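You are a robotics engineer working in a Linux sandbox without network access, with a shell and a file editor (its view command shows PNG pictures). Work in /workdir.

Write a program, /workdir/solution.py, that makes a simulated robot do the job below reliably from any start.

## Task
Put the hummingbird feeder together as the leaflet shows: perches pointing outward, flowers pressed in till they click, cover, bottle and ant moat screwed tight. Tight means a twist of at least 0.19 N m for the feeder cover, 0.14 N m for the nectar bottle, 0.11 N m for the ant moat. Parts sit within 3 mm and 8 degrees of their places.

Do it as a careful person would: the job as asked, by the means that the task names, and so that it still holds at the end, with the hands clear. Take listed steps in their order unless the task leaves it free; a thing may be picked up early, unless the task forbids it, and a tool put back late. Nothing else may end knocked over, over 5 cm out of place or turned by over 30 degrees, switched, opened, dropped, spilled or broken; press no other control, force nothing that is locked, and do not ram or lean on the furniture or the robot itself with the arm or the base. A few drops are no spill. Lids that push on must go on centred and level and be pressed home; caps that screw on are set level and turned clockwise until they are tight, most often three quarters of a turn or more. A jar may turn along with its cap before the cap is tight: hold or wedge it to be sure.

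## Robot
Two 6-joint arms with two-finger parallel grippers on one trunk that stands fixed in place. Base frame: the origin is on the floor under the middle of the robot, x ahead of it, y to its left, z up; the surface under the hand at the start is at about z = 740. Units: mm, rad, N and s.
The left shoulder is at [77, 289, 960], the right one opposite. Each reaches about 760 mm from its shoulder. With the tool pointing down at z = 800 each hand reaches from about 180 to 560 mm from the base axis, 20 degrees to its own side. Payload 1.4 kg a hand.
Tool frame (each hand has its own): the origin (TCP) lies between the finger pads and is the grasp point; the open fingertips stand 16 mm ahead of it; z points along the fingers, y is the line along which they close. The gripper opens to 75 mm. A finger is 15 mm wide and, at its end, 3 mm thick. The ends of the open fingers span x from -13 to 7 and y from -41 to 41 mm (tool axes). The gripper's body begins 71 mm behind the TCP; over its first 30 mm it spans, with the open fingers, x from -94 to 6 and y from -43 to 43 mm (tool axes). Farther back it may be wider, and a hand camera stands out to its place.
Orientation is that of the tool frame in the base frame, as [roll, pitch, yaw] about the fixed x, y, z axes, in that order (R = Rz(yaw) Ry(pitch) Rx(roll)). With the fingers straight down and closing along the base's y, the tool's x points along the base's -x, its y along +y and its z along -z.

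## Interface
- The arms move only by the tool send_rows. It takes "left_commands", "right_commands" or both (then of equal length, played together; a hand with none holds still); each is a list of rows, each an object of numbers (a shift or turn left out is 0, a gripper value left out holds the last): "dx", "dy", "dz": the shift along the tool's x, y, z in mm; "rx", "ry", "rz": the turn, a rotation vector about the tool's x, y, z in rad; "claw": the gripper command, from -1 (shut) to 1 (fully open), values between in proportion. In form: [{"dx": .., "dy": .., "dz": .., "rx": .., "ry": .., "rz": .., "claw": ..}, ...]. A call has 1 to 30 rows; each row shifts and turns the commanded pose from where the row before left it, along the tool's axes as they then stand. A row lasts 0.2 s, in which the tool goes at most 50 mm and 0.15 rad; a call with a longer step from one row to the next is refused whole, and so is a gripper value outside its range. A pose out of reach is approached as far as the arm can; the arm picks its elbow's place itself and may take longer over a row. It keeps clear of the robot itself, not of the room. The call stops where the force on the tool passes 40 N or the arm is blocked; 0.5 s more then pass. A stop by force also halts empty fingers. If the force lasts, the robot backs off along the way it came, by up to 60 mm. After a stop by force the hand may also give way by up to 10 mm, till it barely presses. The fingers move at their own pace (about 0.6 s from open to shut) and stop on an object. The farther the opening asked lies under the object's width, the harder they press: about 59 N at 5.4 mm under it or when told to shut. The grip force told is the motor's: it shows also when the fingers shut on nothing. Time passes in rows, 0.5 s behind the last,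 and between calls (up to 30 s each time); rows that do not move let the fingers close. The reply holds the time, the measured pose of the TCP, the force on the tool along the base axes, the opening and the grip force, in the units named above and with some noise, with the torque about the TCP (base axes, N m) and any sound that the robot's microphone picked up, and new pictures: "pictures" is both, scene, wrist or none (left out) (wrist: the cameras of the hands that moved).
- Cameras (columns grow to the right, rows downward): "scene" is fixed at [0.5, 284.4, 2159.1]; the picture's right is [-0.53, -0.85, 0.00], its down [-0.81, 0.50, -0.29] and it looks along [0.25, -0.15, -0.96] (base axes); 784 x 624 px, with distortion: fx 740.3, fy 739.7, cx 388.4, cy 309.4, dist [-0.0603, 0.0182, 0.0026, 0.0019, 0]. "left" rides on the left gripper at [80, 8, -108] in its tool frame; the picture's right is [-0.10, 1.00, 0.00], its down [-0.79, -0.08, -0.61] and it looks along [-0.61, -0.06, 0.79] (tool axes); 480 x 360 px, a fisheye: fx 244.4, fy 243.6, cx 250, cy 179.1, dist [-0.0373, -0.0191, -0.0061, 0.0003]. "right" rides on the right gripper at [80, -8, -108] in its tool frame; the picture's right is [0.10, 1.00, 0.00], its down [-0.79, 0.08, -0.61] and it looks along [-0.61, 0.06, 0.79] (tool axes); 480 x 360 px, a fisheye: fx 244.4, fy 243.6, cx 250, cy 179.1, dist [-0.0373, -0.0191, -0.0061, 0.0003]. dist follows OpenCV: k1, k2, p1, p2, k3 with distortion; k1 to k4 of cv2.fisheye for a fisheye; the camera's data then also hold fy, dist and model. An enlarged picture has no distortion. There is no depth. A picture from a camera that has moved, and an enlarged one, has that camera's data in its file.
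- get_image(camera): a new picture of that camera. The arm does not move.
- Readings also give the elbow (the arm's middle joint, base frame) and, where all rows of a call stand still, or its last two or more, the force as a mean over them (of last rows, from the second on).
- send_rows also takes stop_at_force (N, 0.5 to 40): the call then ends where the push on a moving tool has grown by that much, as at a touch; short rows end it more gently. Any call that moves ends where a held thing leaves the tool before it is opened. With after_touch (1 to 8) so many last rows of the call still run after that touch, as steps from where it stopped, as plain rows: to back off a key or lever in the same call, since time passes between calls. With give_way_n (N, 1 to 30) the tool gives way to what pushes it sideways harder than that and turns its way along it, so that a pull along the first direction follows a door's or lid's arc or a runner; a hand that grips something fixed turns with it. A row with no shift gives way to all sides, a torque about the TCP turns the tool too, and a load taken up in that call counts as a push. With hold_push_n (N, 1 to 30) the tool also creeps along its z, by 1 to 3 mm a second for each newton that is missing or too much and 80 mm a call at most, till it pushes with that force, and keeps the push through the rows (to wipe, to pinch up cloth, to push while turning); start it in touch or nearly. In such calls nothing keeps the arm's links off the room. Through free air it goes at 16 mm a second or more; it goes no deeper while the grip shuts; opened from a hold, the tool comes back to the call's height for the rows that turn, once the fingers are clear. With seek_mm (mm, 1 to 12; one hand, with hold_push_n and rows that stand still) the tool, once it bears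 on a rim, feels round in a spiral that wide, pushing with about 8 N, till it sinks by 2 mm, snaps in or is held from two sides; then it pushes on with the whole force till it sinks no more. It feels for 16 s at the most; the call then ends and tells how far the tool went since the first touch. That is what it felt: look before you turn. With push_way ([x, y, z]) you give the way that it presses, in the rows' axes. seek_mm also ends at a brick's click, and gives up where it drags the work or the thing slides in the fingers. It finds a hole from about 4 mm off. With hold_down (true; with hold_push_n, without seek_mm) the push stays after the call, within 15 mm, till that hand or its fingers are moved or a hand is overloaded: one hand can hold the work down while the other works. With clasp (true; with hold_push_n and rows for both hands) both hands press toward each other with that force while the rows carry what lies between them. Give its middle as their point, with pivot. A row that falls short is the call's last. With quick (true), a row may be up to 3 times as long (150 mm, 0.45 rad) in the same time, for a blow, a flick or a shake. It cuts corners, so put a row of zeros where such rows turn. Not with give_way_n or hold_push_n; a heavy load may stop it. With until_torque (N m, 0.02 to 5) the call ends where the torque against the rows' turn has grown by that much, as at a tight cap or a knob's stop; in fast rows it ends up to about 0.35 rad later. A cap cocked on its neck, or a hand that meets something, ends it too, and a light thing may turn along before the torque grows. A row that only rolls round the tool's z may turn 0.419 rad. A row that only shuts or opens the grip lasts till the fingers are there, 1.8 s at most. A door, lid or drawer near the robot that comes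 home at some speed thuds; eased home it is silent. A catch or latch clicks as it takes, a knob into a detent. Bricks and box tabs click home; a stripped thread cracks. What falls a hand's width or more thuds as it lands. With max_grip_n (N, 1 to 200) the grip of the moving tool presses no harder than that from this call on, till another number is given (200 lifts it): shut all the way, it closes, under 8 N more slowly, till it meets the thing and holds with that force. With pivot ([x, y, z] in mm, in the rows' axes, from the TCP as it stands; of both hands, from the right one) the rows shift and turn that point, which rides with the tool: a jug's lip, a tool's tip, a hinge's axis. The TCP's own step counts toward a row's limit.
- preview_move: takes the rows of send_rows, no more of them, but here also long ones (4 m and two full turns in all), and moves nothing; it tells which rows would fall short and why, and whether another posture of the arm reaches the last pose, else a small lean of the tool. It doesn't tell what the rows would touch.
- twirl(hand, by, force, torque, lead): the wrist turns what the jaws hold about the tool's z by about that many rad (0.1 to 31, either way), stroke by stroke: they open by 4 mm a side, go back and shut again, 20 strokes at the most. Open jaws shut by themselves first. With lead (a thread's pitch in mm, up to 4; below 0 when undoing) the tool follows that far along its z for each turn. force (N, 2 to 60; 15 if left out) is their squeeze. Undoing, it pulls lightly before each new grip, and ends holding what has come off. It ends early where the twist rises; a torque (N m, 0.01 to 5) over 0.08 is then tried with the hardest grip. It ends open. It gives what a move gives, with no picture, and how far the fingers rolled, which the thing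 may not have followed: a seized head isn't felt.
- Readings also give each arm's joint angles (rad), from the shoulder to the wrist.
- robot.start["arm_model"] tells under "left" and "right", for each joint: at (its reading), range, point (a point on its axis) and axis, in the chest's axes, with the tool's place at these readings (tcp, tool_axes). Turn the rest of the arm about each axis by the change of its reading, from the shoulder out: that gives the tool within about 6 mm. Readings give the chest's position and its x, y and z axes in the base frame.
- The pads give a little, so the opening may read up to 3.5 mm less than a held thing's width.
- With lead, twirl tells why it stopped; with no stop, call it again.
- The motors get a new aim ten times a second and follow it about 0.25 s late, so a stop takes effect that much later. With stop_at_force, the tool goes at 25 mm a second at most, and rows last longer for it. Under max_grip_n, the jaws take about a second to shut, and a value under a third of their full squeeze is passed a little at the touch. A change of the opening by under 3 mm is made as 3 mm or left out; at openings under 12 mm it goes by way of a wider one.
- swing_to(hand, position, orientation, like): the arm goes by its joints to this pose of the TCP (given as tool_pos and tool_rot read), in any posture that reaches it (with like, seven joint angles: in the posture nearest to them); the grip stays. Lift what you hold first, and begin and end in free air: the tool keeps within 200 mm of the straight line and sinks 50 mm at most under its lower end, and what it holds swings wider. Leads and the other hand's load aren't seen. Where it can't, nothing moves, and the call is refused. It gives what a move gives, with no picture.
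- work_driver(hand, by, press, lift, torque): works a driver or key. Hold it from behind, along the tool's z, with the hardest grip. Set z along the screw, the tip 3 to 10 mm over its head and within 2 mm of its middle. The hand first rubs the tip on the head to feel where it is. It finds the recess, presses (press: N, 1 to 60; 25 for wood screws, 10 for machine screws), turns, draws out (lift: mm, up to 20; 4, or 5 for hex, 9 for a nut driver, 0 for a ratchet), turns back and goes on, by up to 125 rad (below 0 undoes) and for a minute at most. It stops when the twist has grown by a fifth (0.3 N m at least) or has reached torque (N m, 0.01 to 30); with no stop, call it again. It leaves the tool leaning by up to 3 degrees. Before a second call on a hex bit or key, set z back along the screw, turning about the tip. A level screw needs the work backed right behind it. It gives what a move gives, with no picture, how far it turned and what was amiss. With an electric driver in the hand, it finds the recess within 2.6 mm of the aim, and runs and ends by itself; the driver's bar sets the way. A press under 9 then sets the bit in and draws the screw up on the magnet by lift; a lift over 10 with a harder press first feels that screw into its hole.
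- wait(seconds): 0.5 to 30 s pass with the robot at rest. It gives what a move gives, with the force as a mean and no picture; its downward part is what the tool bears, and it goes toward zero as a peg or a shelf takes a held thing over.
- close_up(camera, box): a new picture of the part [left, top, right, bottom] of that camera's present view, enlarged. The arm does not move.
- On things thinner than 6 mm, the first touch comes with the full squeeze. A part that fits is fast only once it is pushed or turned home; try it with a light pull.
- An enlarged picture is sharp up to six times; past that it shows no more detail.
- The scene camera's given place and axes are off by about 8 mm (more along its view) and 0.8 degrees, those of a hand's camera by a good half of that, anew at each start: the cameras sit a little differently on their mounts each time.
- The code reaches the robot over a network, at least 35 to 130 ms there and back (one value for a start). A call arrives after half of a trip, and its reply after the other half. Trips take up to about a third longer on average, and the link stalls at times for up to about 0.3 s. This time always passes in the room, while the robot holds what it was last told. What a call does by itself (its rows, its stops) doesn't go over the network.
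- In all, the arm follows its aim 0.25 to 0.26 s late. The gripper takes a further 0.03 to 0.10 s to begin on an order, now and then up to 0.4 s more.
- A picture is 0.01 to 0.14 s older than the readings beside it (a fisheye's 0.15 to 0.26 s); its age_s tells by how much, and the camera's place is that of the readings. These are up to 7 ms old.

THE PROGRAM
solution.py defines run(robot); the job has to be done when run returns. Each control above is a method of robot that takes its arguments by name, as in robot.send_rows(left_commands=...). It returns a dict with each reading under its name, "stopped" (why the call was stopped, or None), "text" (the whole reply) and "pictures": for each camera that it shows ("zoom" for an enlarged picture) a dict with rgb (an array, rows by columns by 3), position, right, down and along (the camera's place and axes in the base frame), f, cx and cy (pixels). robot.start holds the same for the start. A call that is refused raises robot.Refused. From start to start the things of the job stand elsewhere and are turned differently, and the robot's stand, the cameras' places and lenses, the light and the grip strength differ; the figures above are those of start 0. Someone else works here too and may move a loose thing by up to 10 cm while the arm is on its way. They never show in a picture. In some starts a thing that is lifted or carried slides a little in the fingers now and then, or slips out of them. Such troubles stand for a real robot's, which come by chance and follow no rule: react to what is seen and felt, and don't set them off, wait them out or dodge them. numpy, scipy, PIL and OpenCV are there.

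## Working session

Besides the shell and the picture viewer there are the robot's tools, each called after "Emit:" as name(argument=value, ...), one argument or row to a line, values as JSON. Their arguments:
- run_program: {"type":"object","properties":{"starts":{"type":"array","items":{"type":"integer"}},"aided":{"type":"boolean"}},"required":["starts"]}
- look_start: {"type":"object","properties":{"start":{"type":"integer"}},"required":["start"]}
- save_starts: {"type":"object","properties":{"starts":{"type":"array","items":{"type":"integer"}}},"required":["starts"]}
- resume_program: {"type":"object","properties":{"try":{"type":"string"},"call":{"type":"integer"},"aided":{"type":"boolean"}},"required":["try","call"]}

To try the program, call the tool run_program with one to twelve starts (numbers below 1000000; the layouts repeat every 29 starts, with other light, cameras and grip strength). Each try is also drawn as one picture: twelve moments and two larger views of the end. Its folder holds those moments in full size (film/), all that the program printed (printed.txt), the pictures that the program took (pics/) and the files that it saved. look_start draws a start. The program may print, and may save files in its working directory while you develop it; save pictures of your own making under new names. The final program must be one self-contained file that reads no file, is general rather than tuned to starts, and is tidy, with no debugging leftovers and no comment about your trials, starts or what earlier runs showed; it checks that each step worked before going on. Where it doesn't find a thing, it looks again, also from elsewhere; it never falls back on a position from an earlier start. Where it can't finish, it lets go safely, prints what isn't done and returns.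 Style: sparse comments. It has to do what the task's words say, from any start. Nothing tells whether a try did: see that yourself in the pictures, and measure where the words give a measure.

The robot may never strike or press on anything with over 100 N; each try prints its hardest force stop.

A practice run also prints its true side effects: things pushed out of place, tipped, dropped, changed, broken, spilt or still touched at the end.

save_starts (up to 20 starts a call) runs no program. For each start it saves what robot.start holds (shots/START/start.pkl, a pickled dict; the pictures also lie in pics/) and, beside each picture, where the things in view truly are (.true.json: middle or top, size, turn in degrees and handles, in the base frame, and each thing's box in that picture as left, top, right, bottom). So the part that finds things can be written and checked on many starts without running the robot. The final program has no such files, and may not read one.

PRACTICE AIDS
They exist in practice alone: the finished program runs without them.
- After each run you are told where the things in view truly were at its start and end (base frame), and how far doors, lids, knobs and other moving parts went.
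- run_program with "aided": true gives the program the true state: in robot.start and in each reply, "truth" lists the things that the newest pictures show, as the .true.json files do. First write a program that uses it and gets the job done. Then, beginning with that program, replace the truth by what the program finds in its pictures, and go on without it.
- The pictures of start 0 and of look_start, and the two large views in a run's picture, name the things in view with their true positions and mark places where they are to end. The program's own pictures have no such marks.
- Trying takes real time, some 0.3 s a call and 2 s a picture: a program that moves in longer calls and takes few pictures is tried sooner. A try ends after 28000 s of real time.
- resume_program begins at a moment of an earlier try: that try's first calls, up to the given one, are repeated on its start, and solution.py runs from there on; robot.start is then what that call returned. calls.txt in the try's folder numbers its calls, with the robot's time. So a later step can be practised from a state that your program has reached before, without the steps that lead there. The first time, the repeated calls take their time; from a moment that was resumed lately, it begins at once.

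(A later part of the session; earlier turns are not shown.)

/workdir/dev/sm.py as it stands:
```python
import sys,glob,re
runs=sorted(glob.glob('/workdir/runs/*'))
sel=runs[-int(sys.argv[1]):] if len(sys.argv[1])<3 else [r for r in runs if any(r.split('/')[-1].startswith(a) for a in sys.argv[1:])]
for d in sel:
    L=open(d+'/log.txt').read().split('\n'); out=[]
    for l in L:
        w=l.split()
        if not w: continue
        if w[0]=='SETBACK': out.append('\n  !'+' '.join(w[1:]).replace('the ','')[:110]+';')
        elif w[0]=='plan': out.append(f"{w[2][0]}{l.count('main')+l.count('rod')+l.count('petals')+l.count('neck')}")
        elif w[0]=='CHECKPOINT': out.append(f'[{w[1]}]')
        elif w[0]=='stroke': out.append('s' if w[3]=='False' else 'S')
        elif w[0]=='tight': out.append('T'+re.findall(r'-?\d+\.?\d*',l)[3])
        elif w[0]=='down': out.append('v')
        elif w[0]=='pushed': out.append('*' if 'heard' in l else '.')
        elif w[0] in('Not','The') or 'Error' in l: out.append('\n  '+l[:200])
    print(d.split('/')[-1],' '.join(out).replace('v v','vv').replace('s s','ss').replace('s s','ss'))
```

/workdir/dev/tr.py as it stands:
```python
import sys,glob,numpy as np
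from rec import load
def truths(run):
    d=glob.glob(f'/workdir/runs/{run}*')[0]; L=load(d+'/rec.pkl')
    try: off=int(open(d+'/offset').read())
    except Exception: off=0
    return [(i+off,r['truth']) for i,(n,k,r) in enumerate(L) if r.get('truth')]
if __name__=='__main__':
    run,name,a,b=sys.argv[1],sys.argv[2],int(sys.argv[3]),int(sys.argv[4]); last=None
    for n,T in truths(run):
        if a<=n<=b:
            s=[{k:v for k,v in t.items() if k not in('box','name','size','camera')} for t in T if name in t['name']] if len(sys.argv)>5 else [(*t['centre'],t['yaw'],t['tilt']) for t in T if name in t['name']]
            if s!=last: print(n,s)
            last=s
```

```bash
cd /workdir/dev; cat src/a_geometry.py src/c_vision.py; cat exp.py ck.py rp.py dv.py rec.py cur.py
```

```text
"""Assembles the hummingbird feeder: cover, perches, flowers, bottle, ant moat.

Lengths are in mm and angles in degrees; poses are 4 x 4 matrices.
"""
import contextlib
import copy
import functools
import itertools
import ck  # DEV

import cv2
import numpy as np
from scipy.ndimage import map_coordinates
from scipy.spatial import ConvexHull, cKDTree
from scipy.spatial.transform import Rotation

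TABLE = 740.0
SIDE = {'left': 1.0, 'right': -1.0}
X, Y, Z = range(3)
FIFTHS = np.arange(5) * 72.0


class Setback(Exception):
    """A step went wrong, but may be tried again."""


class Unfinished(Exception):
    """The job cannot go on."""


# ---------------------------------------------------------------- geometry

def norm(v):
    return np.linalg.norm(v, axis=-1)


def unit(v):
    return v / np.maximum(norm(v), 1e-9)[..., None]


def frame(rotation=np.eye(3), place=(0, 0, 0)):
    pose = np.eye(4)
    pose[:3, :3], pose[:3, 3] = rotation, place
    return pose


def shift(x=0.0, y=0.0, z=0.0):
    return frame(place=(x, y, z))


def turn(axis, angle):
    angle = np.radians(angle)
    pose = np.tile(np.eye(4), np.shape(angle) + (1, 1))
    a, b = (axis + 1) % 3, (axis + 2) % 3
    pose[..., a, a] = pose[..., b, b] = np.cos(angle)
    pose[..., b, a] = np.sin(angle)
    pose[..., a, b] = -np.sin(angle)
    return pose


def inverse(pose):
    return np.linalg.inv(pose)


def moved(pose, points):
    return np.asarray(points, float) @ pose[:3, :3].T + pose[:3, 3]


def twist(step):
    return frame(cv2.Rodrigues(np.radians(np.array(step[3:], float)))[0], step[:3])


def untwist(pose):
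    return np.r_[pose[:3, 3], np.degrees(Rotation.from_matrix(pose[:3, :3]).as_rotvec())]


def gap(a, b):
    """Distance and angle between two poses."""
    step = untwist(inverse(a) @ b)
    return norm(step[:3]), norm(step[3:])


def adjoint(pose):
    rotation = pose[:3, :3]
    lever = np.radians(np.cross(pose[:3, 3], rotation.T).T)
    return np.block([[rotation, lever], [np.zeros((3, 3)), rotation]])


def tilt(pose):
    return np.degrees(np.arccos(np.clip(pose[..., 2, 2], -1, 1)))


def levelled(pose):
    """The pose with its z axis set upright by the least turn."""
    axis = unit(np.cross(pose[:3, 2], (0, 0, 1.0)))
    return frame(twist(np.r_[0, 0, 0, axis * tilt(pose)])[:3, :3] @ pose[:3, :3], pose[:3, 3])


def pointing_down(place, yaw=0.0, lean=0.0, roll=0.0):
    """Tool pose with the fingers down, leaning by lean towards the heading yaw."""
    return shift(*place) @ turn(Z, yaw) @ turn(Y, 180 - lean) @ turn(Z, roll)


# -------------------------------------------------------------- kinematics

JOINTS = ((Z, (0, 0, 0)), (Y, (20, 0, 0)), (Y, (0, 0, 264)),
          (Y, (-60, 0, 245)), (X, (0, 0, 74)), (Z, (0, 0, 35.3)))
FLANGE = shift(44, 0, 131)
LOWEST = np.array([-148.0, -88, 17, -88, -88, -118])
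HIGHEST = np.array([148.0, 118, 175, 88, 88, 118])
MASSES = ((1, 1.2, (0, 0, 132)), (2, 1.0, (-50, 0, 125)), (3, 0.45, (0, 0, 60)),
          (4, 0.4, (0, 0, 20)), (5, 0.75, (5, 0, 40)))


def links(angles):
    """Frames of the six joints and the tool, in the shoulder's frame."""
    pose, frames = np.eye(4), []
    for (axis, offset), angle in zip(JOINTS, np.moveaxis(angles, -1, 0)):
        pose = pose @ shift(*offset) @ turn(axis, angle)
        frames.append(pose)
    return frames + [pose @ FLANGE]


def joint_angles(pose):
    """Angles that reach tool poses in the shoulder's frame, and the stretch to spare."""
    wrist = pose[..., :3, 3] - 44 * pose[..., :3, 0] - 166.3 * pose[..., :3, 2]
    swing = np.degrees(np.arctan2(wrist[..., 1], wrist[..., 0]))
    hand = turn(Z, -swing) @ pose
    pitch = np.arctan2(hand[..., 0, 2], hand[..., 2, 2]) % (2 * np.pi)
    out = norm(wrist[..., :2]) - 20 - 74 * np.sin(pitch)
    up = wrist[..., 2] - 74 * np.cos(pitch)
    upper, fore = 264.0, np.hypot(60, 245)
    bend = np.arccos(np.clip((out ** 2 + up ** 2 - upper ** 2 - fore ** 2) / (2 * upper * fore), -1, 1))
    lift = np.arctan2(out, up) - np.arctan2(fore * np.sin(bend), upper + fore * np.cos(bend))
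    elbow = bend + np.arctan2(60, 245)
    rest = np.degrees([lift, elbow, pitch - lift - elbow, -np.arcsin(np.clip(hand[..., 1, 2], -1, 1)),
                       np.arctan2(hand[..., 1, 0], hand[..., 1, 1])])
    return np.stack([swing, *rest], -1), upper + fore - np.hypot(out, up)


def weight_torques(angles):
    frames, torques = links(angles), np.zeros(6)
    for link, mass, middle in MASSES:
        place = moved(frames[link], middle)
        for j in range(link + 1):
            axis, lever = frames[j][:3, JOINTS[j][0]], place - frames[j][:3, 3]
            torques[j] += (axis[1] * lever[0] - axis[0] * lever[1]) * mass * 0.00981
    return torques
# ------------------------------------------------------------------ vision

def white_balance(rgb):
    pixels = rgb.reshape(-1, 3)[::7].astype(np.float32)
    top = pixels.max(1)
    grey = pixels[(top > 60) & (top < 250) & (pixels.min(1) > 0.72 * top)]
    return 1 / np.median(grey / grey.mean(1, keepdims=True), 0) if len(grey) > 200 else np.ones(3, np.float32)


def given_pose(data):
    return frame(np.array([data['right'], data['down'], data['along']]).T, data['position'])


class Lens:
    def __init__(self, data):
        self.focal = np.array([data['f'], data.get('fy', data['f'])], float)
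        self.middle = np.array([data['cx'], data['cy']], float)
        self.size = np.array(data['rgb'].shape[1::-1])
        self.bend, self.fisheye = data.get('dist'), data.get('model') == 'fisheye'

    def pixels(self, points):
        flat = points[..., :2] / np.maximum(points[..., 2:], 1e-3)
        if self.fisheye:
            angle = np.arctan(norm(flat))[..., None]
            flat = unit(flat) * angle * np.polyval([*self.bend[::-1], 1], angle ** 2)
        elif self.bend is not None:
            square = (flat ** 2).sum(-1, keepdims=True)
            flat = flat * (1 + self.bend[0] * square + self.bend[1] * square ** 2)
        return flat * self.focal + self.middle

    def ray(self, pixel):
        flat = wanted = (np.asarray(pixel) - self.middle) / self.focal
        for _ in range(30):
            seen = (self.pixels(np.r_[flat, 1]) - self.middle) / self.focal
            flat = flat + (wanted - seen) * (1 + self.fisheye * min(flat @ flat, 1.5))
        return unit(np.r_[flat, 1])

    def shows(self, pixels, border=3):
        return ((pixels >= border) & (pixels < self.size - border)).all(-1)


class Picture(Lens):
    def __init__(self, data, camera, balance):
        super().__init__(data)
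        self.camera, self.maps = camera, {}
        self.rgb = cv2.GaussianBlur(data['rgb'].astype(np.float32) * balance, (0, 0), 0.8)

    def colour(self, name):
        """How strong a colour is in each pixel, and which pixels have it (0.5: maybe)."""
        if name not in self.maps:
            r, g, b = cv2.split(self.rgb)
            value = np.maximum(np.maximum(r, g), b) + 12
            if name == 'red':
                strength = r - np.maximum(g, b)
                has = (strength > 0.2 * value) & (g - b < 0.3 * strength)
            elif name == 'green':
                strength = np.maximum(g - np.maximum(r, b), np.minimum(g - 2 * b, 4 * g - 3 * r) * (value < 70))
                has = strength > 0.13 * value
            elif name == 'yellow':
                strength = np.maximum(g - b - 0.2 * value, 0)
                has = np.searchsorted((0.06, 0.18), strength / value) / 2 * (r > 0.9 * g) * (g > 0.52 * r)
            elif name == 'wood':
                strength = r - b
                has = (strength > 0.16 * value) & (g > 0.7 * r) & (g < 0.99 * r) & (value > 70)
                has &= self.colour('yellow')[1] == 0
            elif name == 'ring':
                patch = np.ones((9, 9), np.uint8)
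                ground = cv2.morphologyEx(self.rgb, cv2.MORPH_CLOSE, patch)
                pale = (ground.min(2) > 70) & (ground[..., 0] < 1.14 * ground[..., 1:].min(2))
                strength = cv2.morphologyEx((r - g) / value, cv2.MORPH_TOPHAT, patch)
                strength *= cv2.erode(pale.astype(np.uint8), patch[2:, 2:])
                has = strength > 0.05
            elif name == 'maroon':
                strength = -self.rgb.mean(2)
                has = (value < 80) & (r > np.maximum(g, b))
            elif name == 'black':
                strength = -self.rgb.mean(2)
                has = (value < 95) & (value - 12 - self.rgb.min(2) < 25)
            else:
                strength, has = value, value > 80
            self.maps[name] = strength, has.astype(np.float32)
        return self.maps[name]

    def paint(self, pieces, pose, canvas=None, scale=1.0, corner=(0, 0)):
        canvas = np.zeros(self.size[::-1], np.uint8) if canvas is None else canvas
        for piece in pieces:
            points = moved(pose, piece.corners)
            if points[:, 2].min() > 5:
                pixels = (self.pixels(points) * scale - corner) * 8
                cv2.fillConvexPoly(canvas, cv2.convexHull(pixels.astype(np.int32)), 1, shift=3)
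        return canvas

    def edges(self, kind, pixels, normals, reach):
        """Offsets along the normals to the nearest edges of a kind, and which were found."""
        step = max(0.5, reach / 20)
        count, pad = int(reach / step) + 1, int(round(max(2.5, 2 * step) / step))
        offsets = np.arange(-count - pad, count + pad + 1) * step
        lines = (pixels[:, None] + offsets[:, None] * normals[:, None]).astype(np.float32)
        strength, has = (cv2.remap(image, lines, None, cv2.INTER_LINEAR, borderMode=cv2.BORDER_REPLICATE)
                         for image in self.colour(kind))
        near = max(1, int(1 / step))

        def at(values, offset):
            return values[:, pad + offset:pad + offset + 2 * count + 1]

        inner, outer = at(strength, -pad), at(strength, pad)
        fall = at(strength, -near) - at(strength, near)
        if kind == 'ring':
            response = at(strength, 0) / 0.1 * at(has, 0)
        elif kind == 'hole':
            response = -fall / (0.25 * outer) * (inner < 0.82 * outer)
        elif kind == 'pale':
            response = abs(fall) / 12
        elif kind == 'black':
            response = fall / 25 * (outer < 1.35 * inner) * at(has, -pad)
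        elif kind == 'maroon':
            response = fall / 40 * (outer < 2 * inner - 30) * at(has, -pad)
        else:
            response = fall / (0.2 * abs(inner) + 4) * (outer < 0.55 * inner) * (at(has, -pad) > 0.4)
        offsets = offsets[pad:-pad]
        peak = np.clip((response * np.exp(-(offsets / reach) ** 2)).argmax(1), 1, 2 * count - 1)
        rows = np.arange(len(peak))
        before, top, after = ((response if kind in ('ring', 'pale') else abs(fall))[rows, peak + i] for i in (-1, 0, 1))
        between = np.clip((before - after) / np.minimum(2 * (before - 2 * top + after), -1e-6), -1, 1)
        offsets, found = offsets[peak] + between * step, response[rows, peak] > 0.45
        if kind == 'red' and not found.all():
            offsets[~found], found[~found] = self.edges('maroon', pixels[~found], normals[~found], reach)
        return offsets, found


def rim(corners, pose, picture, spacing):
    """Points along the outline of a convex body, and its outward normals in the picture."""
    pixels = picture.pixels(moved(pose, corners))
    first = cv2.convexHull(pixels.astype(np.float32), returnPoints=False)[:, 0]
    last = np.roll(first, -1)
    sides = pixels[last] - pixels[first]
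    ends = np.cumsum(norm(sides))
    count = int(np.clip(ends[-1] / spacing, 10, 400))
    along = (np.arange(count) + 0.5) * ends[-1] / count
    side = np.minimum(np.searchsorted(ends, along), len(ends) - 1)
    short = ((ends[side] - along) / (norm(sides)[side] + 1e-9))[:, None]
    return corners[first[side]] * short + corners[last[side]] * (1 - short), unit(sides[side, ::-1] * (1, -1))


def outline(shape, pose, picture, others):
    """The shape's visible edges, by kind, as points on it and normals in the picture."""
    eye = inverse(pose)[:3, 3]
    spacing = max(3.0, shape.radius * picture.focal[0] / pose[2, 3] / 28)
    found = [(piece.colour, piece, *rim(piece.corners, pose, picture, spacing)) for piece in shape.pieces]
    found += [('hole', None, *rim(hole, pose, picture, spacing * 0.6)) for hole in shape.holes if eye[2] > hole[0, 2]]
    for radius, height in shape.rings:
        circle = lathe([(radius + 0.3, height)], 90)
        along = np.diff(picture.pixels(moved(pose, np.vstack([circle, circle[:1]]))), axis=0)
        facing = (unit(circle[:, :2]) * unit(eye - circle)[:, :2]).sum(1) > 0.15
        found.append(('ring', None, circle[facing], unit(along[facing, ::-1] * (1, -1))))
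    kinds = np.concatenate([[kind] * len(points) for kind, _, points, _ in found])
    owners = np.concatenate([[id(piece)] * len(points) for _, piece, points, _ in found])
    points, normals = (np.vstack([row[i] for row in found]) for i in (2, 3))
    seen, border = moved(pose, points), owners != id(None)
    beside = np.c_[normals * seen[:, 2:] / picture.focal[0], np.zeros(len(seen))]
    keep = picture.shows(picture.pixels(seen), 4) & (seen[:, 2] > 20)
    for piece in shape.pieces:
        rows = np.flatnonzero(keep & (owners != id(piece)))
        for offset in (1, 4):
            run = piece.entry(eye, (seen[rows] + offset * border[rows, None] * beside[rows]) @ pose[:3, :3])
            same = border[rows] & (kinds[rows] == piece.colour)
            keep[rows[run < np.where(same, np.inf, 0.97)]] = False
    for other, place in others:
        for piece in other.pieces:
            centre = moved(place, piece.centre)
            rows = np.flatnonzero(keep & (norm(np.cross(unit(seen), centre)) < piece.radius + 5))
            for offset in (-4, 4) if len(rows) else ():
                run = piece.entry(inverse(place)[:3, 3], (seen[rows] + offset * beside[rows]) @ place[:3, :3])
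                keep[rows[run < np.where(kinds[rows] == piece.colour, np.inf, 0.98)]] = False
    return kinds[keep], points[keep], normals[keep]


class Match:
    """A shape's pose in a camera's frame, drawn on to the edges of a picture."""

    def __init__(self, shape, picture, pose, spread, others=(), reach=20.0):
        self.pose, self.score, self.hits, self.merit = pose, 0.0, 0.0, -np.inf
        start, prior = pose, np.zeros((7, 7))
        prior[:6, :6], prior[6, 6] = np.linalg.inv(spread), 6.0
        swell = 0.0
        for reach in [*(reach * 0.65 ** np.arange(int(np.log(max(reach / 3, 1)) / 0.43) + 1)), 3.0, 3.0]:
            if moved(self.pose, shape.centre)[2] < 30:
                return
            kinds, points, normals = outline(shape, self.pose, picture, others)
            if len(points) < 12:
                return
            goals = picture.pixels(moved(self.pose, points))
            found = np.zeros(len(points), bool)
            for kind in set(kinds):
                rows = kinds == kind
                offsets, found[rows] = picture.edges(kind, goals[rows], normals[rows], reach)
                goals[rows] += offsets[:, None] * normals[rows]
            trust = found * np.where(kinds == 'pale', 0.3, 1.0) / (reach / 3) ** 2
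            swells = np.select([kinds == 'hole', kinds == 'ring'], [-1.0, 0.0], 1.0)
            for _ in range(3):
                seen = moved(self.pose, points)
                misses = ((picture.pixels(seen) - goals) * normals).sum(1) + swell * swells
                slope = np.c_[normals, -(normals * seen[:, :2]).sum(1) / seen[:, 2]] * picture.focal[0] / seen[:, 2:]
                slope = slope @ self.pose[:3, :3]
                slope = np.c_[slope, np.radians(np.cross(points, slope)), swells]
                weights = trust / (1 + (misses / (reach / 4)) ** 2)
                info, pull = slope.T @ (slope * weights[:, None]), slope.T @ (weights * misses)
                step = -np.linalg.solve(info + prior, pull + prior @ np.r_[untwist(inverse(start) @ self.pose), swell])
                self.pose, swell = self.pose @ twist(step[:6]), swell + step[6]
        # The quadratic cost that the picture alone sets about the pose, with the swell taken out.
        pull = pull + info @ step + prior[6] * swell
        link = info[:6, 6] / (info[6, 6] + prior[6, 6])
        self.info, self.pull = info[:6, :6] - np.outer(link, info[6, :6]), pull[:6] - link * pull[6]
        hits = found * np.clip(1.6 - abs(misses) / 1.3, 0, 1)
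        weights = np.where(kinds == 'pale', 0.4, 1.0)
        self.score, self.hits, self.merit = np.average(hits, weights=weights), hits @ weights, (hits - 0.55) @ weights


def search(shape, picture, poses, spread, others, tries=8):
    """Matches for the poses whose silhouettes, shifted freely, cover the picture best."""
    middle = moved(poses[0], shape.centre)
    size = shape.radius * picture.focal[0] / middle[2]
    scale = min(1.0, (60 if shape.rings else 26) / size)
    half = int(size * scale * 1.35) + 2
    worths, ranked = {}, []
    for colour in {piece.colour for piece in shape.pieces} - {'pale'}:
        hidden = np.zeros(picture.size[::-1], np.uint8)
        for other, place in others:
            if other.colour in (colour, 'black'):
                picture.paint(other.pieces, place, hidden)
        worth = 2 * picture.colour(colour)[1] - 1
        if shape.rings:
            worth = cv2.GaussianBlur(np.minimum(picture.colour('ring')[0], 0.2) - 0.01, (0, 0), 1 / scale)
        worth = cv2.resize(worth * (1 - hidden), None, fx=scale, fy=scale, interpolation=cv2.INTER_AREA)
        worths[colour] = np.pad(worth.astype(np.float32), half)
    for pose in poses:
        centre, covers = moved(pose, shape.centre), 0
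        corner = picture.pixels(centre) * scale - half
        for colour, worth in worths.items():
            stamp = np.zeros((2 * half + 1,) * 2, np.float32)
            picture.paint([piece for piece in shape.pieces if piece.colour == colour], pose, stamp, scale, corner)
            for radius, height in shape.rings:
                circle = lathe([(radius, height)], 120)
                circle = circle[(circle[:, :2] * (inverse(pose)[:3, 3] - circle)[:, :2]).sum(1) > 0]
                pixels = np.clip(picture.pixels(moved(pose, circle)) * scale - corner, 0, 2 * half).round().astype(int)
                stamp[pixels[:, 1], pixels[:, 0]] = 1
            covers = covers + cv2.matchTemplate(worth, stamp, cv2.TM_CCORR)
        _, cover, _, where = cv2.minMaxLoc(covers)
        ray = np.r_[((np.array(where) + 0.5) / scale - 0.5 - picture.middle) / picture.focal, 1]
        ranked.append((-cover, len(ranked), shift(*(unit(ray) * norm(centre) - centre)) @ pose))
    chosen = []
    for _, _, pose in sorted(ranked):
        if len(chosen) < tries and all(gap(pose, other)[1] > 11 for other in chosen):
            chosen.append(pose)
    return [Match(shape, picture, pose, spread, others, max(8.0, size / 7)) for pose in chosen]
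from dv import *
from rec import *
import time, ck, contextlib, traceback, importlib
def show(room):
    for t in room.things: print(t.shape.name,t.known,t.middle().round(1),tilt(t.pose()).round(1),'foot',round(t.corners()[:,2].min(),1))
    for arm in room.arms: print(arm.joints.errors, untwist(arm.flange.local), untwist(inverse(arm.shoulder)@arm.base.local))
def run(robot):
    robot=Rec(robot); t0=time.process_time(); msg=''
    import cur
    with open('log.txt','w',buffering=1) as f, contextlib.redirect_stdout(f):
        try: msg=cur.main(robot)
        except Exception: msg=traceback.format_exc()[-900:]; print(msg)
    print('cpu',round(time.process_time()-t0),'calls',robot.n,msg)
def extra(r):
    return ' | '.join(l for l in r['text'].split('\n') if not l.startswith(('time_s','left_','right_','chest','left joints','right joints')))
def say(job,arm,tag=''):
    r=arm.reply; s=arm.side
    print(tag,job.robot.n,'t',r['time_s'],'tcp',arm.pose()[:3,3].round(2),'roll',round(arm.joints.read[5]),'F',r[s+'_wrist_force'],'M',r[s+'_moment'],'w',arm.opening,r['stopped'] or '',extra(r))
def yaw(p): return round(np.degrees(np.arctan2(p[1,0],p[0,0])),1)
def start(robot,run,n):
    import glob
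    job=ck.restore(robot,glob.glob(f'/workdir/runs/{run}_*/ck_{n}.pkl')[0]); job.__class__=Builder; return job,job.room
def spin(arm,axis,angle,step=7.5,rest=0,**o):
    n=int(np.ceil(abs(angle)/step)); t=arm.pose()
    return arm.follow([axis@turn(Z,-a)@inverse(axis)@t for a in np.linspace(0,angle,n+1)[1:]],rest=rest,**o)
def tq(arm):
    r=arm.reply; s=arm.side
    return 'roll %d Mz %.2f F %s z %.1f %s%s'%(arm.joints.read[5],r[s+'_moment'][2],r[s+'_wrist_force'],arm.pose()[2,3],r['stopped'] or '',extra(r))
def see(job,arm,things=None):
    room=job.room; basin,cover=room.basin,room.cover
    basin.hang(None,basin.pose(),variance(3,3,.2,.05,.05,10)); cover.hang(None,cover.pose(),variance(3,3,2,1,1,20))
    for t in (cover,basin):
        pic=room.zoom(arm.camera,t.corners(),10); best=None
        for a in range(-36,36,9):
            m=Match(t.shape,pic,inverse(arm.camera.pose())@t.pose()@turn(Z,a),variance(3,3,2,1,1,6),room.around(arm.camera,t),14)
            if best is None or m.merit>best.merit: best=m
        t.local=t.local@turn(Z,untwist(inverse(t.pose())@arm.camera.pose()@best.pose)[5]); room.accept(arm.camera,t,best)
    print('  see',job.robot.n,'basin',basin.pose()[:3,3].round(1),round(yaw(basin.pose())%72,1),'rel',untwist(inverse(basin.pose())@cover.pose()).round(1)[:5],round((yaw(cover.pose())-yaw(basin.pose()))%72,1))
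_track=Room.track; _adopt=Room.adopt; _snap=Room.snap; _look=Room.look
def snap(self,*a,**k):
    p=_snap(self,*a,**k); Room.pic=p; return p
def look(self,arm,thing,*a,**k):
    r=_look(self,arm,thing,*a,**k); p=Room.pic; im=None
    try:
        for t in [thing]+([self.cover] if thing is self.basin and self.cover.fitted else []):
            im=draw(t.shape,p,inverse(p.camera.pose())@t.pose(),self.around(p.camera,t),im)
        cv2.imwrite(f'ov_{self.robot.n}.jpg',im[...,::-1])
    except Exception as e: print('overlay',e)
    return r
Room.snap=snap; Room.look=look
import pickle
def save(job,name=None):
    import lib
    class P(pickle.Pickler):
        def persistent_id(s,o):
            if o is job.robot: return 'robot'
            if o is job.planner.grips: return 'grips'
            if isinstance(o,lib.Shape): return o.name.upper()
    n=job.robot.n
    P(open(f'ck_{n}.pkl','wb')).dump(job); print('CHECKPOINT',n,name)
def restore(robot,path):
    import lib
    class U(pickle.Unpickler):
        def persistent_load(s,k): return robot if k=='robot' else None if k=='planner' else lib.all_grips() if k=='grips' else getattr(lib,k)
    job=U(open(path,'rb')).load()
    if job.planner is None:
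        job.planner=lib.Planner(job.room)
        for t in job.room.things: t.failures=0
        for arm in job.room.arms: arm.sounds=''
    if robot is not None: robot.n=int(path.split('_')[-1][:-4]); open('offset','w').write(str(robot.n))
    return job
from exp import *
import glob,sys
class R2(Replay):
    def __getattr__(s,name):
        if name=='i': raise AttributeError
        def call(**kw):
            s.i+=1; s.n+=1
            if s.i>=len(s.log) or s.log[s.i][0]!=name: raise EOFError(f'diverged at {s.n}: {name}')
            return dec(s.log[s.i][2])
        return call
def replay(run,at=None):
    """robot that replays run from absolute call number at"""
    d=glob.glob(f'/workdir/runs/{run}*')[0]; r=R2(d+'/rec.pkl')
    try: off=int(open(d+'/offset').read())
    except Exception: off=0
    r.i=(at-off) if at else 0; r.n=off+r.i
    return r
def frames(e):
    out={}; tb=e.__traceback__
    while tb: out[tb.tb_frame.f_code.co_name]=tb.tb_frame.f_locals; tb=tb.tb_next
    return out
import os; os.makedirs('/tmp/w',exist_ok=True); os.chdir('/tmp/w')
from lib import *
import pickle
from mont import mont
np.set_printoptions(precision=2,suppress=True,linewidth=170)
def draw(shape,pic,pose,others=(),im=None,col=(0,255,255)):
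    im=np.clip(pic.rgb,0,255).astype(np.uint8).copy() if im is None else im
    k,P,N=outline(shape,pose,pic,others)
    for u in pic.pixels(moved(pose,P)): cv2.circle(im,(int(u[0]*16),int(u[1]*16)),14,col,-1,cv2.LINE_AA,4)
    return im
def drawfound(shape,pic,pose,others=(),im=None):
    im=np.clip(pic.rgb,0,255).astype(np.uint8).copy() if im is None else im
    k,P,N=outline(shape,pose,pic,others); U=pic.pixels(moved(pose,P))
    for kind in set(k):
        r=k==kind; off,f=pic.edges(kind,U[r],N[r],3.0)
        for u,o,g in zip(U[r],off,f): cv2.circle(im,(int(u[0]*16),int(u[1]*16)),20,(255,0,255) if not g else (0,255,0) if abs(o)<1.4 else (0,160,255),-1,cv2.LINE_AA,4)
    return im
import pickle, time, numpy as np, cv2
class Rec:
    def __init__(s,robot): s.robot=robot; s.start=robot.start; s.Refused=robot.Refused; s.n=0; s.f=open('rec.pkl','wb'); s.put('start',{},robot.start); s.truth=None
    def put(s,name,kw,r):
        r=dict(r)
        if 'pictures' in r and r['pictures']: r['pictures']={k:{**v,'rgb':cv2.imencode('.png',v['rgb'])[1]} for k,v in r['pictures'].items()}
        pickle.dump((name,kw,r),s.f); s.f.flush()
    def __getattr__(s,name):
        f=getattr(s.robot,name)
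        def call(**kw):
            r=f(**kw); s.n+=1; s.put(name,kw,r)
            if r.get('truth'): s.truth=r['truth']
            return r
        return call
def load(path):
    out=[]; f=open(path,'rb')
    while True:
        try: n,kw,r=pickle.load(f)
        except EOFError: return out
        out.append((n,kw,r))
def dec(r):
    r=dict(r)
    if r.get('pictures'): r['pictures']={k:{**v,'rgb':cv2.imdecode(v['rgb'],-1)} for k,v in r['pictures'].items()}
    return r
class Replay:
    class Refused(Exception): pass
    def __init__(s,path): s.log=load(path); s.start=dec(s.log[0][2]); s.n=0; s.truth=None
    def __getattr__(s,name):
        def call(**kw):
            s.n+=1
            if s.n>=len(s.log) or s.log[s.n][0]!=name: raise EOFError(f'diverged at {s.n}: {name}')
            return dec(s.log[s.n][2])
        return call
from exp import *
import lib
def main(robot): lib.run(robot)
```

```bash
cd /workdir/dev; cat > lg <<'EOF'
#!/bin/bash
d=$(ls -d /workdir/runs/* | tail -1); [ -n "$1" ] && { d=/workdir/runs/$1; [ -d $d ] || d=$(ls -d /workdir/runs/$1* | tail -1); }
sed -e 's/np.int64//g; s/array//g; s/  */ /g' $d/log.txt | cut -c1-${2:-170}
EOF
cat >> rec.py <<'EOF'
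def folder(run):
    import os,glob
    d=f'/workdir/runs/{run}'
    return d if os.path.isdir(d) else sorted(glob.glob(d+'*'))[0]
EOF
grep -n "glob.glob" *.py | cut -c1-160; ls /workdir/runs | tail -8; du -sh /workdir/runs; df -h /workdir | tail -1
```

```text
build.py:2:src='\n\n'.join(open(f).read() for f in sorted(glob.glob('/workdir/dev/src/*.py')))
calls.py:25:    p=glob.glob(f'/workdir/runs/{sys.argv[1]}*/rec.pkl')[0]
calls.py:29:    p=glob.glob(f'/workdir/runs/{run}*/rec.pkl')[0]; L=load(p)
exp.py:22:    job=ck.restore(robot,glob.glob(f'/workdir/runs/{run}_*/ck_{n}.pkl')[0]); job.__class__=Builder; return job,job.room
rec.py:37:    return d if os.path.isdir(d) else sorted(glob.glob(d+'*'))[0]
rp.py:13:    d=glob.glob(f'/workdir/runs/{run}*')[0]; r=R2(d+'/rec.pkl')
sm.py:2:runs=sorted(glob.glob('/workdir/runs/*'))
t1.py:12:    J=json.load(open(glob.glob(f'/workdir/shots/{k}/pics/*scene.true.json')[0])); J=J if isinstance(J,list) else J['things']
t14.py:4:    job=ck.restore(None,glob.glob('/workdir/runs/'+path)[0]); job.__class__=Builder; room=job.room; P=job.planner
t2.py:3:    p=glob.glob(f'/workdir/runs/{run}*/rec.pkl')[0]; L=load(p); off=int(open(p.replace('rec.pkl','offset')).read())
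t8.py:7:    for f in glob.glob(f'/workdir/shots/{s}/pics/*.true.json'):
tr.py:4:    d=glob.glob(f'/workdir/runs/{run}*')[0]; L=load(d+'/rec.pkl')
truth.py:6:        for f in glob.glob(f'/workdir/shots/{k}/pics/*.true.json'):
truth.py:23:        for d in sorted(glob.glob(f'/workdir/runs/{r}*')):
truth.py:24:            p=sorted(glob.glob(d+'/ck_*.pkl'),key=lambda p:int(p.split('_')[-1][:-4]))[0]
v1.py:3:L=pickle.load(open(sorted(glob.glob('../runs/*'))[-1]+'/log.pkl','rb'))
040_start1
040_start2
040_start3
041_start1
041_start16
041_start17
041_start2
041_start3
3.0G	/workdir/runs
/dev/vda        252G  4.5G   77G   6% /
```

```bash
cd /workdir/dev; python - <<'EOF'
import re
s=open('calls.py').read()
s=s.replace("glob.glob(f'/workdir/runs/{sys.argv[1]}*/rec.pkl')[0]","folder(sys.argv[1])+'/rec.pkl'").replace("glob.glob(f'/workdir/runs/{run}*/rec.pkl')[0]","folder(run)+'/rec.pkl'")
open('calls.py','w').write(s)
for f in ('rp.py','tr.py'):
    s=open(f).read().replace("glob.glob(f'/workdir/runs/{run}*')[0]","folder(run)").replace('from rec import load','from rec import load,folder'); open(f,'w').write(s)
s=open('exp.py').read().replace("glob.glob(f'/workdir/runs/{run}_*/ck_{n}.pkl')[0]","folder(run)+f'/ck_{n}.pkl'"); open('exp.py','w').write(s)
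EOF
python sm.py 5; ./seg 041_start1 490 560 130
```

```text
041_start1 [49] c1 c1 p1 p1 f1 f1 b1 b1 c1 c1 vv v s S s T20.36 [192] p1 p2 p1 p1 vv . [245] p1 p1 vv . [278] p1 p1 vv . [304] p2 p2 p1 p1 vv . [352] p2 p2 p1 p1 vv vv . [410] f1 f1 vv * [443] f1 f1 vv * [468] f1 f1 vv * [503] f1 f1 vv vv vv vv 
  !612 flower did not go in; f1 vv vv vv * [692] f1 
  !698 grip on flower failed; f1 
  !702 flower is not where it was; 
  !709 left arm wasstopped: out of reach; f1 f1 vv vv vv vv v 
  !832 flower did not go in; f2 f1 f2 
  !848 flower is not where it was; f1 f1 vv * [881] b1 b2
041_start16 [51] b1 b1 c1 c1 vv s S s T20.45 [132] p1 p1 p1 p1 vv . [178] p1 p1 p1 p1 vv . [224] p1 p1 vv vv vv vv v . [336] p2 p2 p1 p1 vv . [380] 
  !387 grip on cover failed; 
  !391 feeder was moved; p1 p1 vv vv . [468] f1 f1 vv vv vv * [559] f1 f1 vv vv * [617] f2 
  !619 flower is not where it was; f1 
  !627 grip on flower failed; f1 f1 vv vv * [691] f1 f2 
  !701 grip on flower failed; f2 f1 f1 vv vv vv vv v * [836] f2 f2 
  !851 grip on flower failed; f1 
  !855 flower is not where it was; f1 
  !864 grip on flower failed; f1 f1 
  !876 grip on flower failed; 
  !878 no way was found to take flower to its place; 
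  !879 no way was found to take flower to its place; 
  !880 no way was found to take flower to its place; 
  !881 no way was found to take flower to its place; 
  Not finished: no way was found to take the flower to its place. Not fitted: flower, bottle, moat
041_start17 [51] c1 c1 b1 b1 c1 c1 c1 vv s S s T20.56 [151] p1 p1 vv v . [191] s p1 
  !207 perch is not where it was; p2 p2 p1 p1 vv . [261] s p1 p1 vv . [303] s p1 p1 vv vv v . [390] s p2 p2 p1 p1 vv v 
  !506 right arm wasstopped: stopped in row 6 (right hand): force on tool passed its limit at 43 N (readings are; p1 vv vv vv vv v . [620] f1 f1 vv v * [664] f1 f1 vv * [689] f1 f1 vv vv * [745] f2 
  !754 grip on flower failed; f1 f1 vv vv * [819] f2 f1 f1 vv . 
  !852 basin is not where it was; 
  ValueError: min() iterable argument is empty
041_start2 [69] c1 c1 b1 b1 c1 c1 vv vv s S s T20.3 [183] p1 
  !186 perch is not where it was; p1 p1 vv . 
  !213 basin is not where it was; p1 p1 vv vv . [277] p2 p2 p1 p1 vv . [323] p1 p1 vv . [356] p2 p2 p1 p1 vv . [407] f1 
  !411 flower is not where it was; f1 f1 vv * [435] f1 f1 vv * [459] f1 f1 vv * [484] f1 f1 vv v * [523] f3 f3 f2 f2 f1 f1 vv v * [592] b2 b2 b1 b1 vv v ssss S s T11.37 [711] m1 m1 vv ssssss S s T162.02 [830] 
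  !906 right arm wasstopped: out of reach; 
  !974 right arm wasstopped: out of reach; 
  !1040 right arm wasstopped: out of reach; 
  !1106 right arm wasstopped: out of reach; 
  !1172 right arm wasstopped: out of reach; 
  !1238 right arm wasstopped: out of reach; 
  !1303 right arm wasstopped: out of reach; 
  !1370 right arm wasstopped: out of reach; 
  Not finished: the right arm wasstopped: out of reach. Not fitted: perch
041_start3 [58] f1 f1 b1 b1 c1 c1 vv s S s T20.65 [158] p1 
  !160 perch is not where it was; p1 p1 p1 vv . 
  !198 basin is not where it was; p1 p1 vv . [244] p2 p2 p1 p1 vv . [290] p1 p1 p1 p1 vv vv vv v . [421] 
  !425 no way was found to take perch to its place; 
  !425 no way was found to take perch to its place; 
  !425 no way was found to take perch to its place; 
  !425 no way was found to take perch to its place; 
  !425 no way was found to take perch to its place; 
  !425 no way was found to take perch to its place; 
  !425 no way was found to take perch to its place; 
  !425 no way was found to take perch to its place; 
  Not finished: no way was found to take the perch to its place. Not fitted: perch, flower, flower, flower, flower, flower, bottle, moat
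 look 490 left basin True [ 3.26 0. 0.95 48.45] [ 377.8 -122.8 753.4] 0.1
 over 490 [ 0.27 -0.65 -0.79 -0.08 -0.11 0.16]
 look 492 left basin True [ 6.44 0. 0.96 49.58] [ 377.9 -122.8 753.4] 0.1
 over 492 [-2.47 0.19 -1.06 0.11 0.31 -0.14]
 look 494 left basin True [ 1.89 0. 0.95 48.45] [ 377.9 -122.8 753.4] 0.1
 over 494 [ 1.45 -0.07 2.25 0.05 -0.32 0.25]
 look 496 left basin True [ 0.92 0. 0.96 49.55] [ 377.8 -122.8 753.4] 0.1
 over 496 [ 0.56 -0.52 -0.8 0.04 -0.07 -0.04]
 down 497 16.8 18.2 [-4.4, 4.9, 0.9] 
 down 498 12.3 16.4 [4.1, -3.2, 6.4] heard: snap
 pushed 498 0.4 heard: snap
 look 502 left basin True [ 3.68 0. 1. 109.11] [ 377.8 -122.9 753.4] 0.1
 look 503 left flower True [3.87 0. 0.58 6.63] [388.4 -86.2 775. ] 1.0
 check flower [-0.24 0.57 0.56 0.68 0.31 0.96]
CHECKPOINT 503 None
 plan 503 flower [('left', 'main', 30, 30, ([ 419., -118., 791.]))]
 look 505 left flower True [ 1.18 0. 0.98 79.25] [343.2 256.6 750.4] 0.9
 look 507 left flower True [ 1.35 0. 0.93 67.31] [343.2 256.7 750.3] 0.9
 gripped 509 flower 12.5 13.6 [0.6, -1.5, 3.7]
 look 511 left flower True [ 0.33 0. 0.83 40.73] [343.7 257. 772.5] 1.3
 plan 511 flower [('left', 'main', 31, 30, ([ 414., -121., 792.]))]
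 look 513 left flower True [ 4.15 0. 0.79 35.02] [ 419.2 -128.5 804.1] 0.4
 look 514 left basin True [10.61 0. 0.96 50.8 ] [ 377.8 -122.7 753.4] 0.1
 over 514 [ 3.56 -0.09 19.36 -0. -0.52 0.37]
 look 516 left basin True [ 5.81 0. 0.96 37.77] [ 377.7 -122.8 753.4] 0.1
 over 516 [-2.33 -3.77 -1.43 -1.14 0.29 -0. ]
 look 518 left basin True [ 4.59 0. 0.96 44.64] [ 377.7 -122.8 753.4] 0.1
 over 518 [-0.28 1.07 0.6 -0.26 -0.08 -0.17]
 look 520 left basin True [ 3.6 0. 0.95 42.58] [ 377.7 -122.8 753.3] 0.1
 over 520 [ 0.47 -0.44 1.59 0.14 -0.01 -0.11]
 look 522 left basin True [ 3.37 0. 0.96 41.18] [ 377.7 -122.8 753.3] 0.1
 over 522 [-1.04 0.15 -1.18 -0.07 0.16 0.14]
 look 524 left basin True [ 3.84 0. 0.96 43.49] [ 377.7 -122.8 753.3] 0.1
 over 524 [ 0.11 -0.16 0.97 0.08 -0.33 0.13]
 down 525 19.1 18.2 [-6.0, 7.7, 7.8] 
 look 527 left flower True [ 5.83 0. 0.8 36.02] [ 421.7 -127.3 783.3] 0.4
 look 528 left basin True [ 3.92 0. 0.95 39.96] [ 377.8 -122.8 753.3] 0.1
 over 528 [ 1.13 0.7 -3.08 0.3 0.02 -0.32]
 look 530 left basin True [ 6.18 0. 0.95 43.16] [ 377.7 -122.8 753.3] 0.1
 over 530 [ 0.16 -0.8 2.78 -0.11 0.15 0.06]
 look 532 left basin True [ 3.01 0. 0.96 41.48] [ 377.7 -122.8 753.3] 0.1
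 over 532 [-1.15 -0.71 -0.9 -0.16 0.19 0.17]
 look 534 left basin True [11.65 0. 0.97 43.41] [ 377.7 -122.8 753.3] 0.1
 over 534 [-1.16 1.43 0.79 0.13 -0.16 -0.06]
 look 536 left basin True [ 3.17 0. 0.96 41.36] [ 377.7 -122.8 753.3] 0.1
 over 536 [ 0.85 -1.44 -0.14 -0.01 -0.19 -0.04]
 look 538 left basin True [ 0.78 0. 0.94 41.06] [ 377.7 -122.8 753.3] 0.1
 over 538 [-0.02 1.22 0.25 0.18 -0.08 0.01]
 look 540 left basin True [ 0.35 0. 0.95 40.65] [ 377.7 -122.8 753.3] 0.1
 over 540 [-0.61 -1.5 -1.17 -0.28 0.16 -0.14]
 look 542 left basin True [ 0.6 0. 0.96 42.87] [ 377.7 -122.8 753.3] 0.1
 over 542 [-0.28 -0.38 0.38 -0.15 0.18 0.32]
 down 543 18.7 18.2 [-2.8, 3.4, 6.2] 
 look 545 left flower True [ 3.75 0. 0.8 35.23] [ 421.8 -127.4 783.6] 0.5
 look 546 left basin True [ 3.08 0. 0.96 40.76] [ 377.7 -122.8 753.3] 0.1
 over 546 [ 0.35 0.96 -2.94 0.18 0.18 0.09]
 look 548 left basin True [ 8.11 0. 0.94 43.07] [ 377.7 -122.8 753.3] 0.1
 over 548 [-1.43 -0.63 3.5 -0.35 0.04 0.3 ]
 look 550 left basin True [ 1.02 0. 0.96 41.33] [ 377.7 -122.9 753.3] 0.1
 over 550 [-0.17 -0.2 -0.46 0.19 -0.21 -0.19]
 down 551 19.3 18.2 [-4.0, 6.1, 6.1] 
 look 553 left flower True [ 3.68 0. 0.8 36.05] [ 420.8 -129.7 784. ] 0.6
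 look 554 left basin True [12.89 0. 0.94 38.5 ] [ 377.7 -122.9 753.3] 0.1
 over 554 [ 3.44 -0.75 -2.74 0.55 -0.08 -0.52]
 look 556 left basin True [10.41 0. 0.94 42.07] [ 377.7 -122.9 753.3] 0.1
 over 556 [-1.67 -2.43 3.41 -0.57 0.29 0.3 ]
 look 558 left basin True [ 5.79 0. 0.97 44.28] [ 377.7 -122.9 753.3] 0.1
 over 558 [-0.08 1.23 0.44 0.16 -0.04 -0.16]
 look 560 left basin True [ 4. 0. 0.96 43.11] [ 377.7 -122.9 753.3] 0.1
 over 560 [ 0.21 0.42 -0.82 0.02 0.05 0.16]
```

```bash
cd /workdir/dev; export OMP_NUM_THREADS=1; python calls.py 041_start1 512 560 | grep -v close_up | cut -c1-200; python tr.py 041_start1 "flower" 522 526 | cut -c1-300; python tr.py 041_start1 "cover" 512 560 | cut -c1-300
```

```text
512 send_ l 23 [ -24.  -391.3  -39.5   42.9   -1.6   81.2]  > [ 417.6 -123.1  827.1] F [-5.5  7.1 -0.3] M [-0.08 -0.07  0.04] w 12.5 53.5  
515 send_ l 8 [11.3  2.4 16.  -0.2  0.3  0.6]  > [ 414.3 -117.9  806.4] F [-4.1  5.5  1.6] M [-0.01  0.07  0.05] w 12.5 54.0  
517 send_ l 8 [-3.9  0.1  0.7 -0.3 -1.1  0.1]  > [ 418.5 -120.3  808. ] F [-5.1  6.3  0.4] M [-0.05  0.03  0.02] w 12.5 53.3  
519 send_ l 8 [ 0.8 -0.4  0.1 -0.2 -0.1 -0. ]  > [ 416.6 -120.9  808.8] F [-0.2  0.5  1.6] M [0.   0.09 0.01] w 12.5 54.0  
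521 send_ l 8 [ 0.6  0.6  1.   0.   0.1 -0.1]  > [ 417.5 -119.9  806.4] F [-5.   6.2  0.5] M [0.   0.06 0.04] w 12.5 54.2  
523 send_ l 8 [-0.5 -0.3 -0.5  0.1 -0.1  0. ]  > [ 417.  -120.5  808.2] F [-1.9  1.8  2.2] M [0.06 0.12 0.02] w 12.5 53.9  
525 send_ l 8 [ 4.8 -0.4  8.2 -0.   0.   0. ]  > [ 417.4 -120.7  802.1] F [-6.   7.7  7.8] M [0.02 0.08 0.  ] w 12.1 54.4  
526 send_ l 4 [-4.5  0.5 -7.8  0.  -0.  -0. ]  > [ 418.5 -121.7  804.8] F [-2.3  4.2 -0.5] M [-0.06  0.    0.03] w 12.1 54.0  
529 send_ l 8 [-0.5  1.  -3.1 -0.   0.3 -0.3]  > [ 416.7 -120.8  810.3] F [-2.1  2.9  1.8] M [-0.02  0.08  0.  ] w 12.1 54.4  
531 send_ l 8 [ 1.1  0.7  2.8  0.1 -0.2  0. ]  > [ 417.5 -119.4  806.8] F [-3.6  4.7  1.9] M [0.03 0.09 0.08] w 12.1 53.8  
533 send_ l 8 [-0.8 -0.1 -0.1  0.1 -0.2  0.1]  > [ 418.8 -119.5  807.9] F [0.2 0.2 2.3] M [0.04 0.05 0.01] w 12.1 54.0  
535 send_ l 8 [ 0.6 -0.9  0.3 -0.1  0.1 -0. ]  > [ 415.6 -121.1  806.8] F [ 0.5 -0.3  1.6] M [0.02 0.09 0.01] w 12.5 53.7  
537 send_ l 8 [-0.4  1.2  0.2 -0.1  0.1  0. ]  > [ 418.5 -120.7  807.5] F [ 1.7 -0.9  1.7] M [-0.01  0.1   0.03] w 12.5 53.8  
539 send_ l 8 [ 0.7 -0.2 -0.1  0.   0.1  0. ]  > [ 416.1 -120.   806.3] F [ 1.7 -1.4  1.5] M [0.   0.11 0.01] w 12.5 54.2  
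541 send_ l 8 [-1.   0.4 -0.1 -0.  -0.2 -0.1]  > [ 417.1 -120.5  807.8] F [-5.5  6.6  0.8] M [ 0.01  0.03 -0.01] w 12.5 54.2  
543 send_ l 8 [ 4.4 -0.4  7.7 -0.   0.   0. ]  > [ 417.3 -120.7  802. ] F [-2.8  3.4  6.2] M [0.01 0.08 0.03] w 12.5 54.5  
544 send_ l 4 [-4.5  0.5 -7.8 -0.  -0.  -0. ]  > [ 418.8 -122.   805.2] F [-2.   2.5 -0.9] M [-0.04  0.02  0.02] w 12.5 53.9  
547 send_ l 8 [-0.5  0.3 -2.9  0.3  0.1 -0. ]  > [ 417.1 -119.9  811. ] F [-0.8  1.5  1.6] M [0.02 0.1  0.03] w 12.5 53.9  
549 send_ l 8 [ 0.9 -0.8  3.6  0.  -0.3  0.3]  > [ 417.3 -121.3  807.1] F [-0.1  1.1  1.8] M [0.   0.06 0.04] w 12.5 54.3  
551 send_ l 8 [ 4.1 -0.4  6.9 -0.   0.   0. ]  > [ 417.6 -122.8  802.8] F [-4.   6.1  6.1] M [-0.02  0.11  0.01] w 12.5 54.1  
552 send_ l 4 [-4.6  0.4 -7.8 -0.  -0.  -0. ]  > [ 417.9 -124.2  805.7] F [-0.8  1.4 -1.7] M [-0.06 -0.01  0.04] w 12.5 54.3  
555 send_ l 9 [-0.5  3.7 -2.7 -0.1  0.5 -0.5]  > [ 417.  -118.7  811.2] F [-0.7  1.3  0.6] M [0.   0.09 0.  ] w 12.5 54.3  
557 send_ l 8 [-0.5 -0.1  4.4  0.1 -0.6  0.3]  > [ 420.4 -120.7  808.1] F [ 1.3 -0.9  2.6] M [0.01 0.07 0.  ] w 12.5 54.4  
559 send_ l 8 [ 0.8 -0.2 -0.  -0.   0.1 -0.1]  > [ 419.7 -121.1  806.8] F [-4.7  6.9  1.5] M [0.   0.09 0.01] w 12.5 54.4  
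522 [(368.0, 414.0, 750.0, -27.0, 0), (389.0, -83.0, 776.0, -43.0, 0), (342.0, -103.0, 776.0, -87.0, 0), (424.0, -121.0, 786.0, 121.0, 1), (346.0, -154.0, 776.0, -119.0, 0)]
523 [(368.0, 414.0, 750.0, -27.0, 0), (389.0, -83.0, 776.0, -43.0, 0), (342.0, -103.0, 776.0, -87.0, 0), (424.0, -123.0, 788.0, 121.0, 0), (346.0, -154.0, 776.0, -119.0, 0)]
525 [(368.0, 414.0, 750.0, -27.0, 0), (390.0, -83.0, 776.0, -43.0, 0), (342.0, -103.0, 776.0, -87.0, 0), (424.0, -123.0, 783.0, 120.0, 1), (346.0, -154.0, 776.0, -119.0, 0)]
526 [(368.0, 414.0, 750.0, -27.0, 0), (390.0, -83.0, 776.0, -43.0, 0), (342.0, -103.0, 776.0, -87.0, 0), (424.0, -124.0, 784.0, 120.0, 1), (346.0, -154.0, 776.0, -119.0, 0)]
512 [(379.0, -126.0, 776.0, 23.0, 0)]
544 [(380.0, -126.0, 776.0, 22.0, 0)]
```

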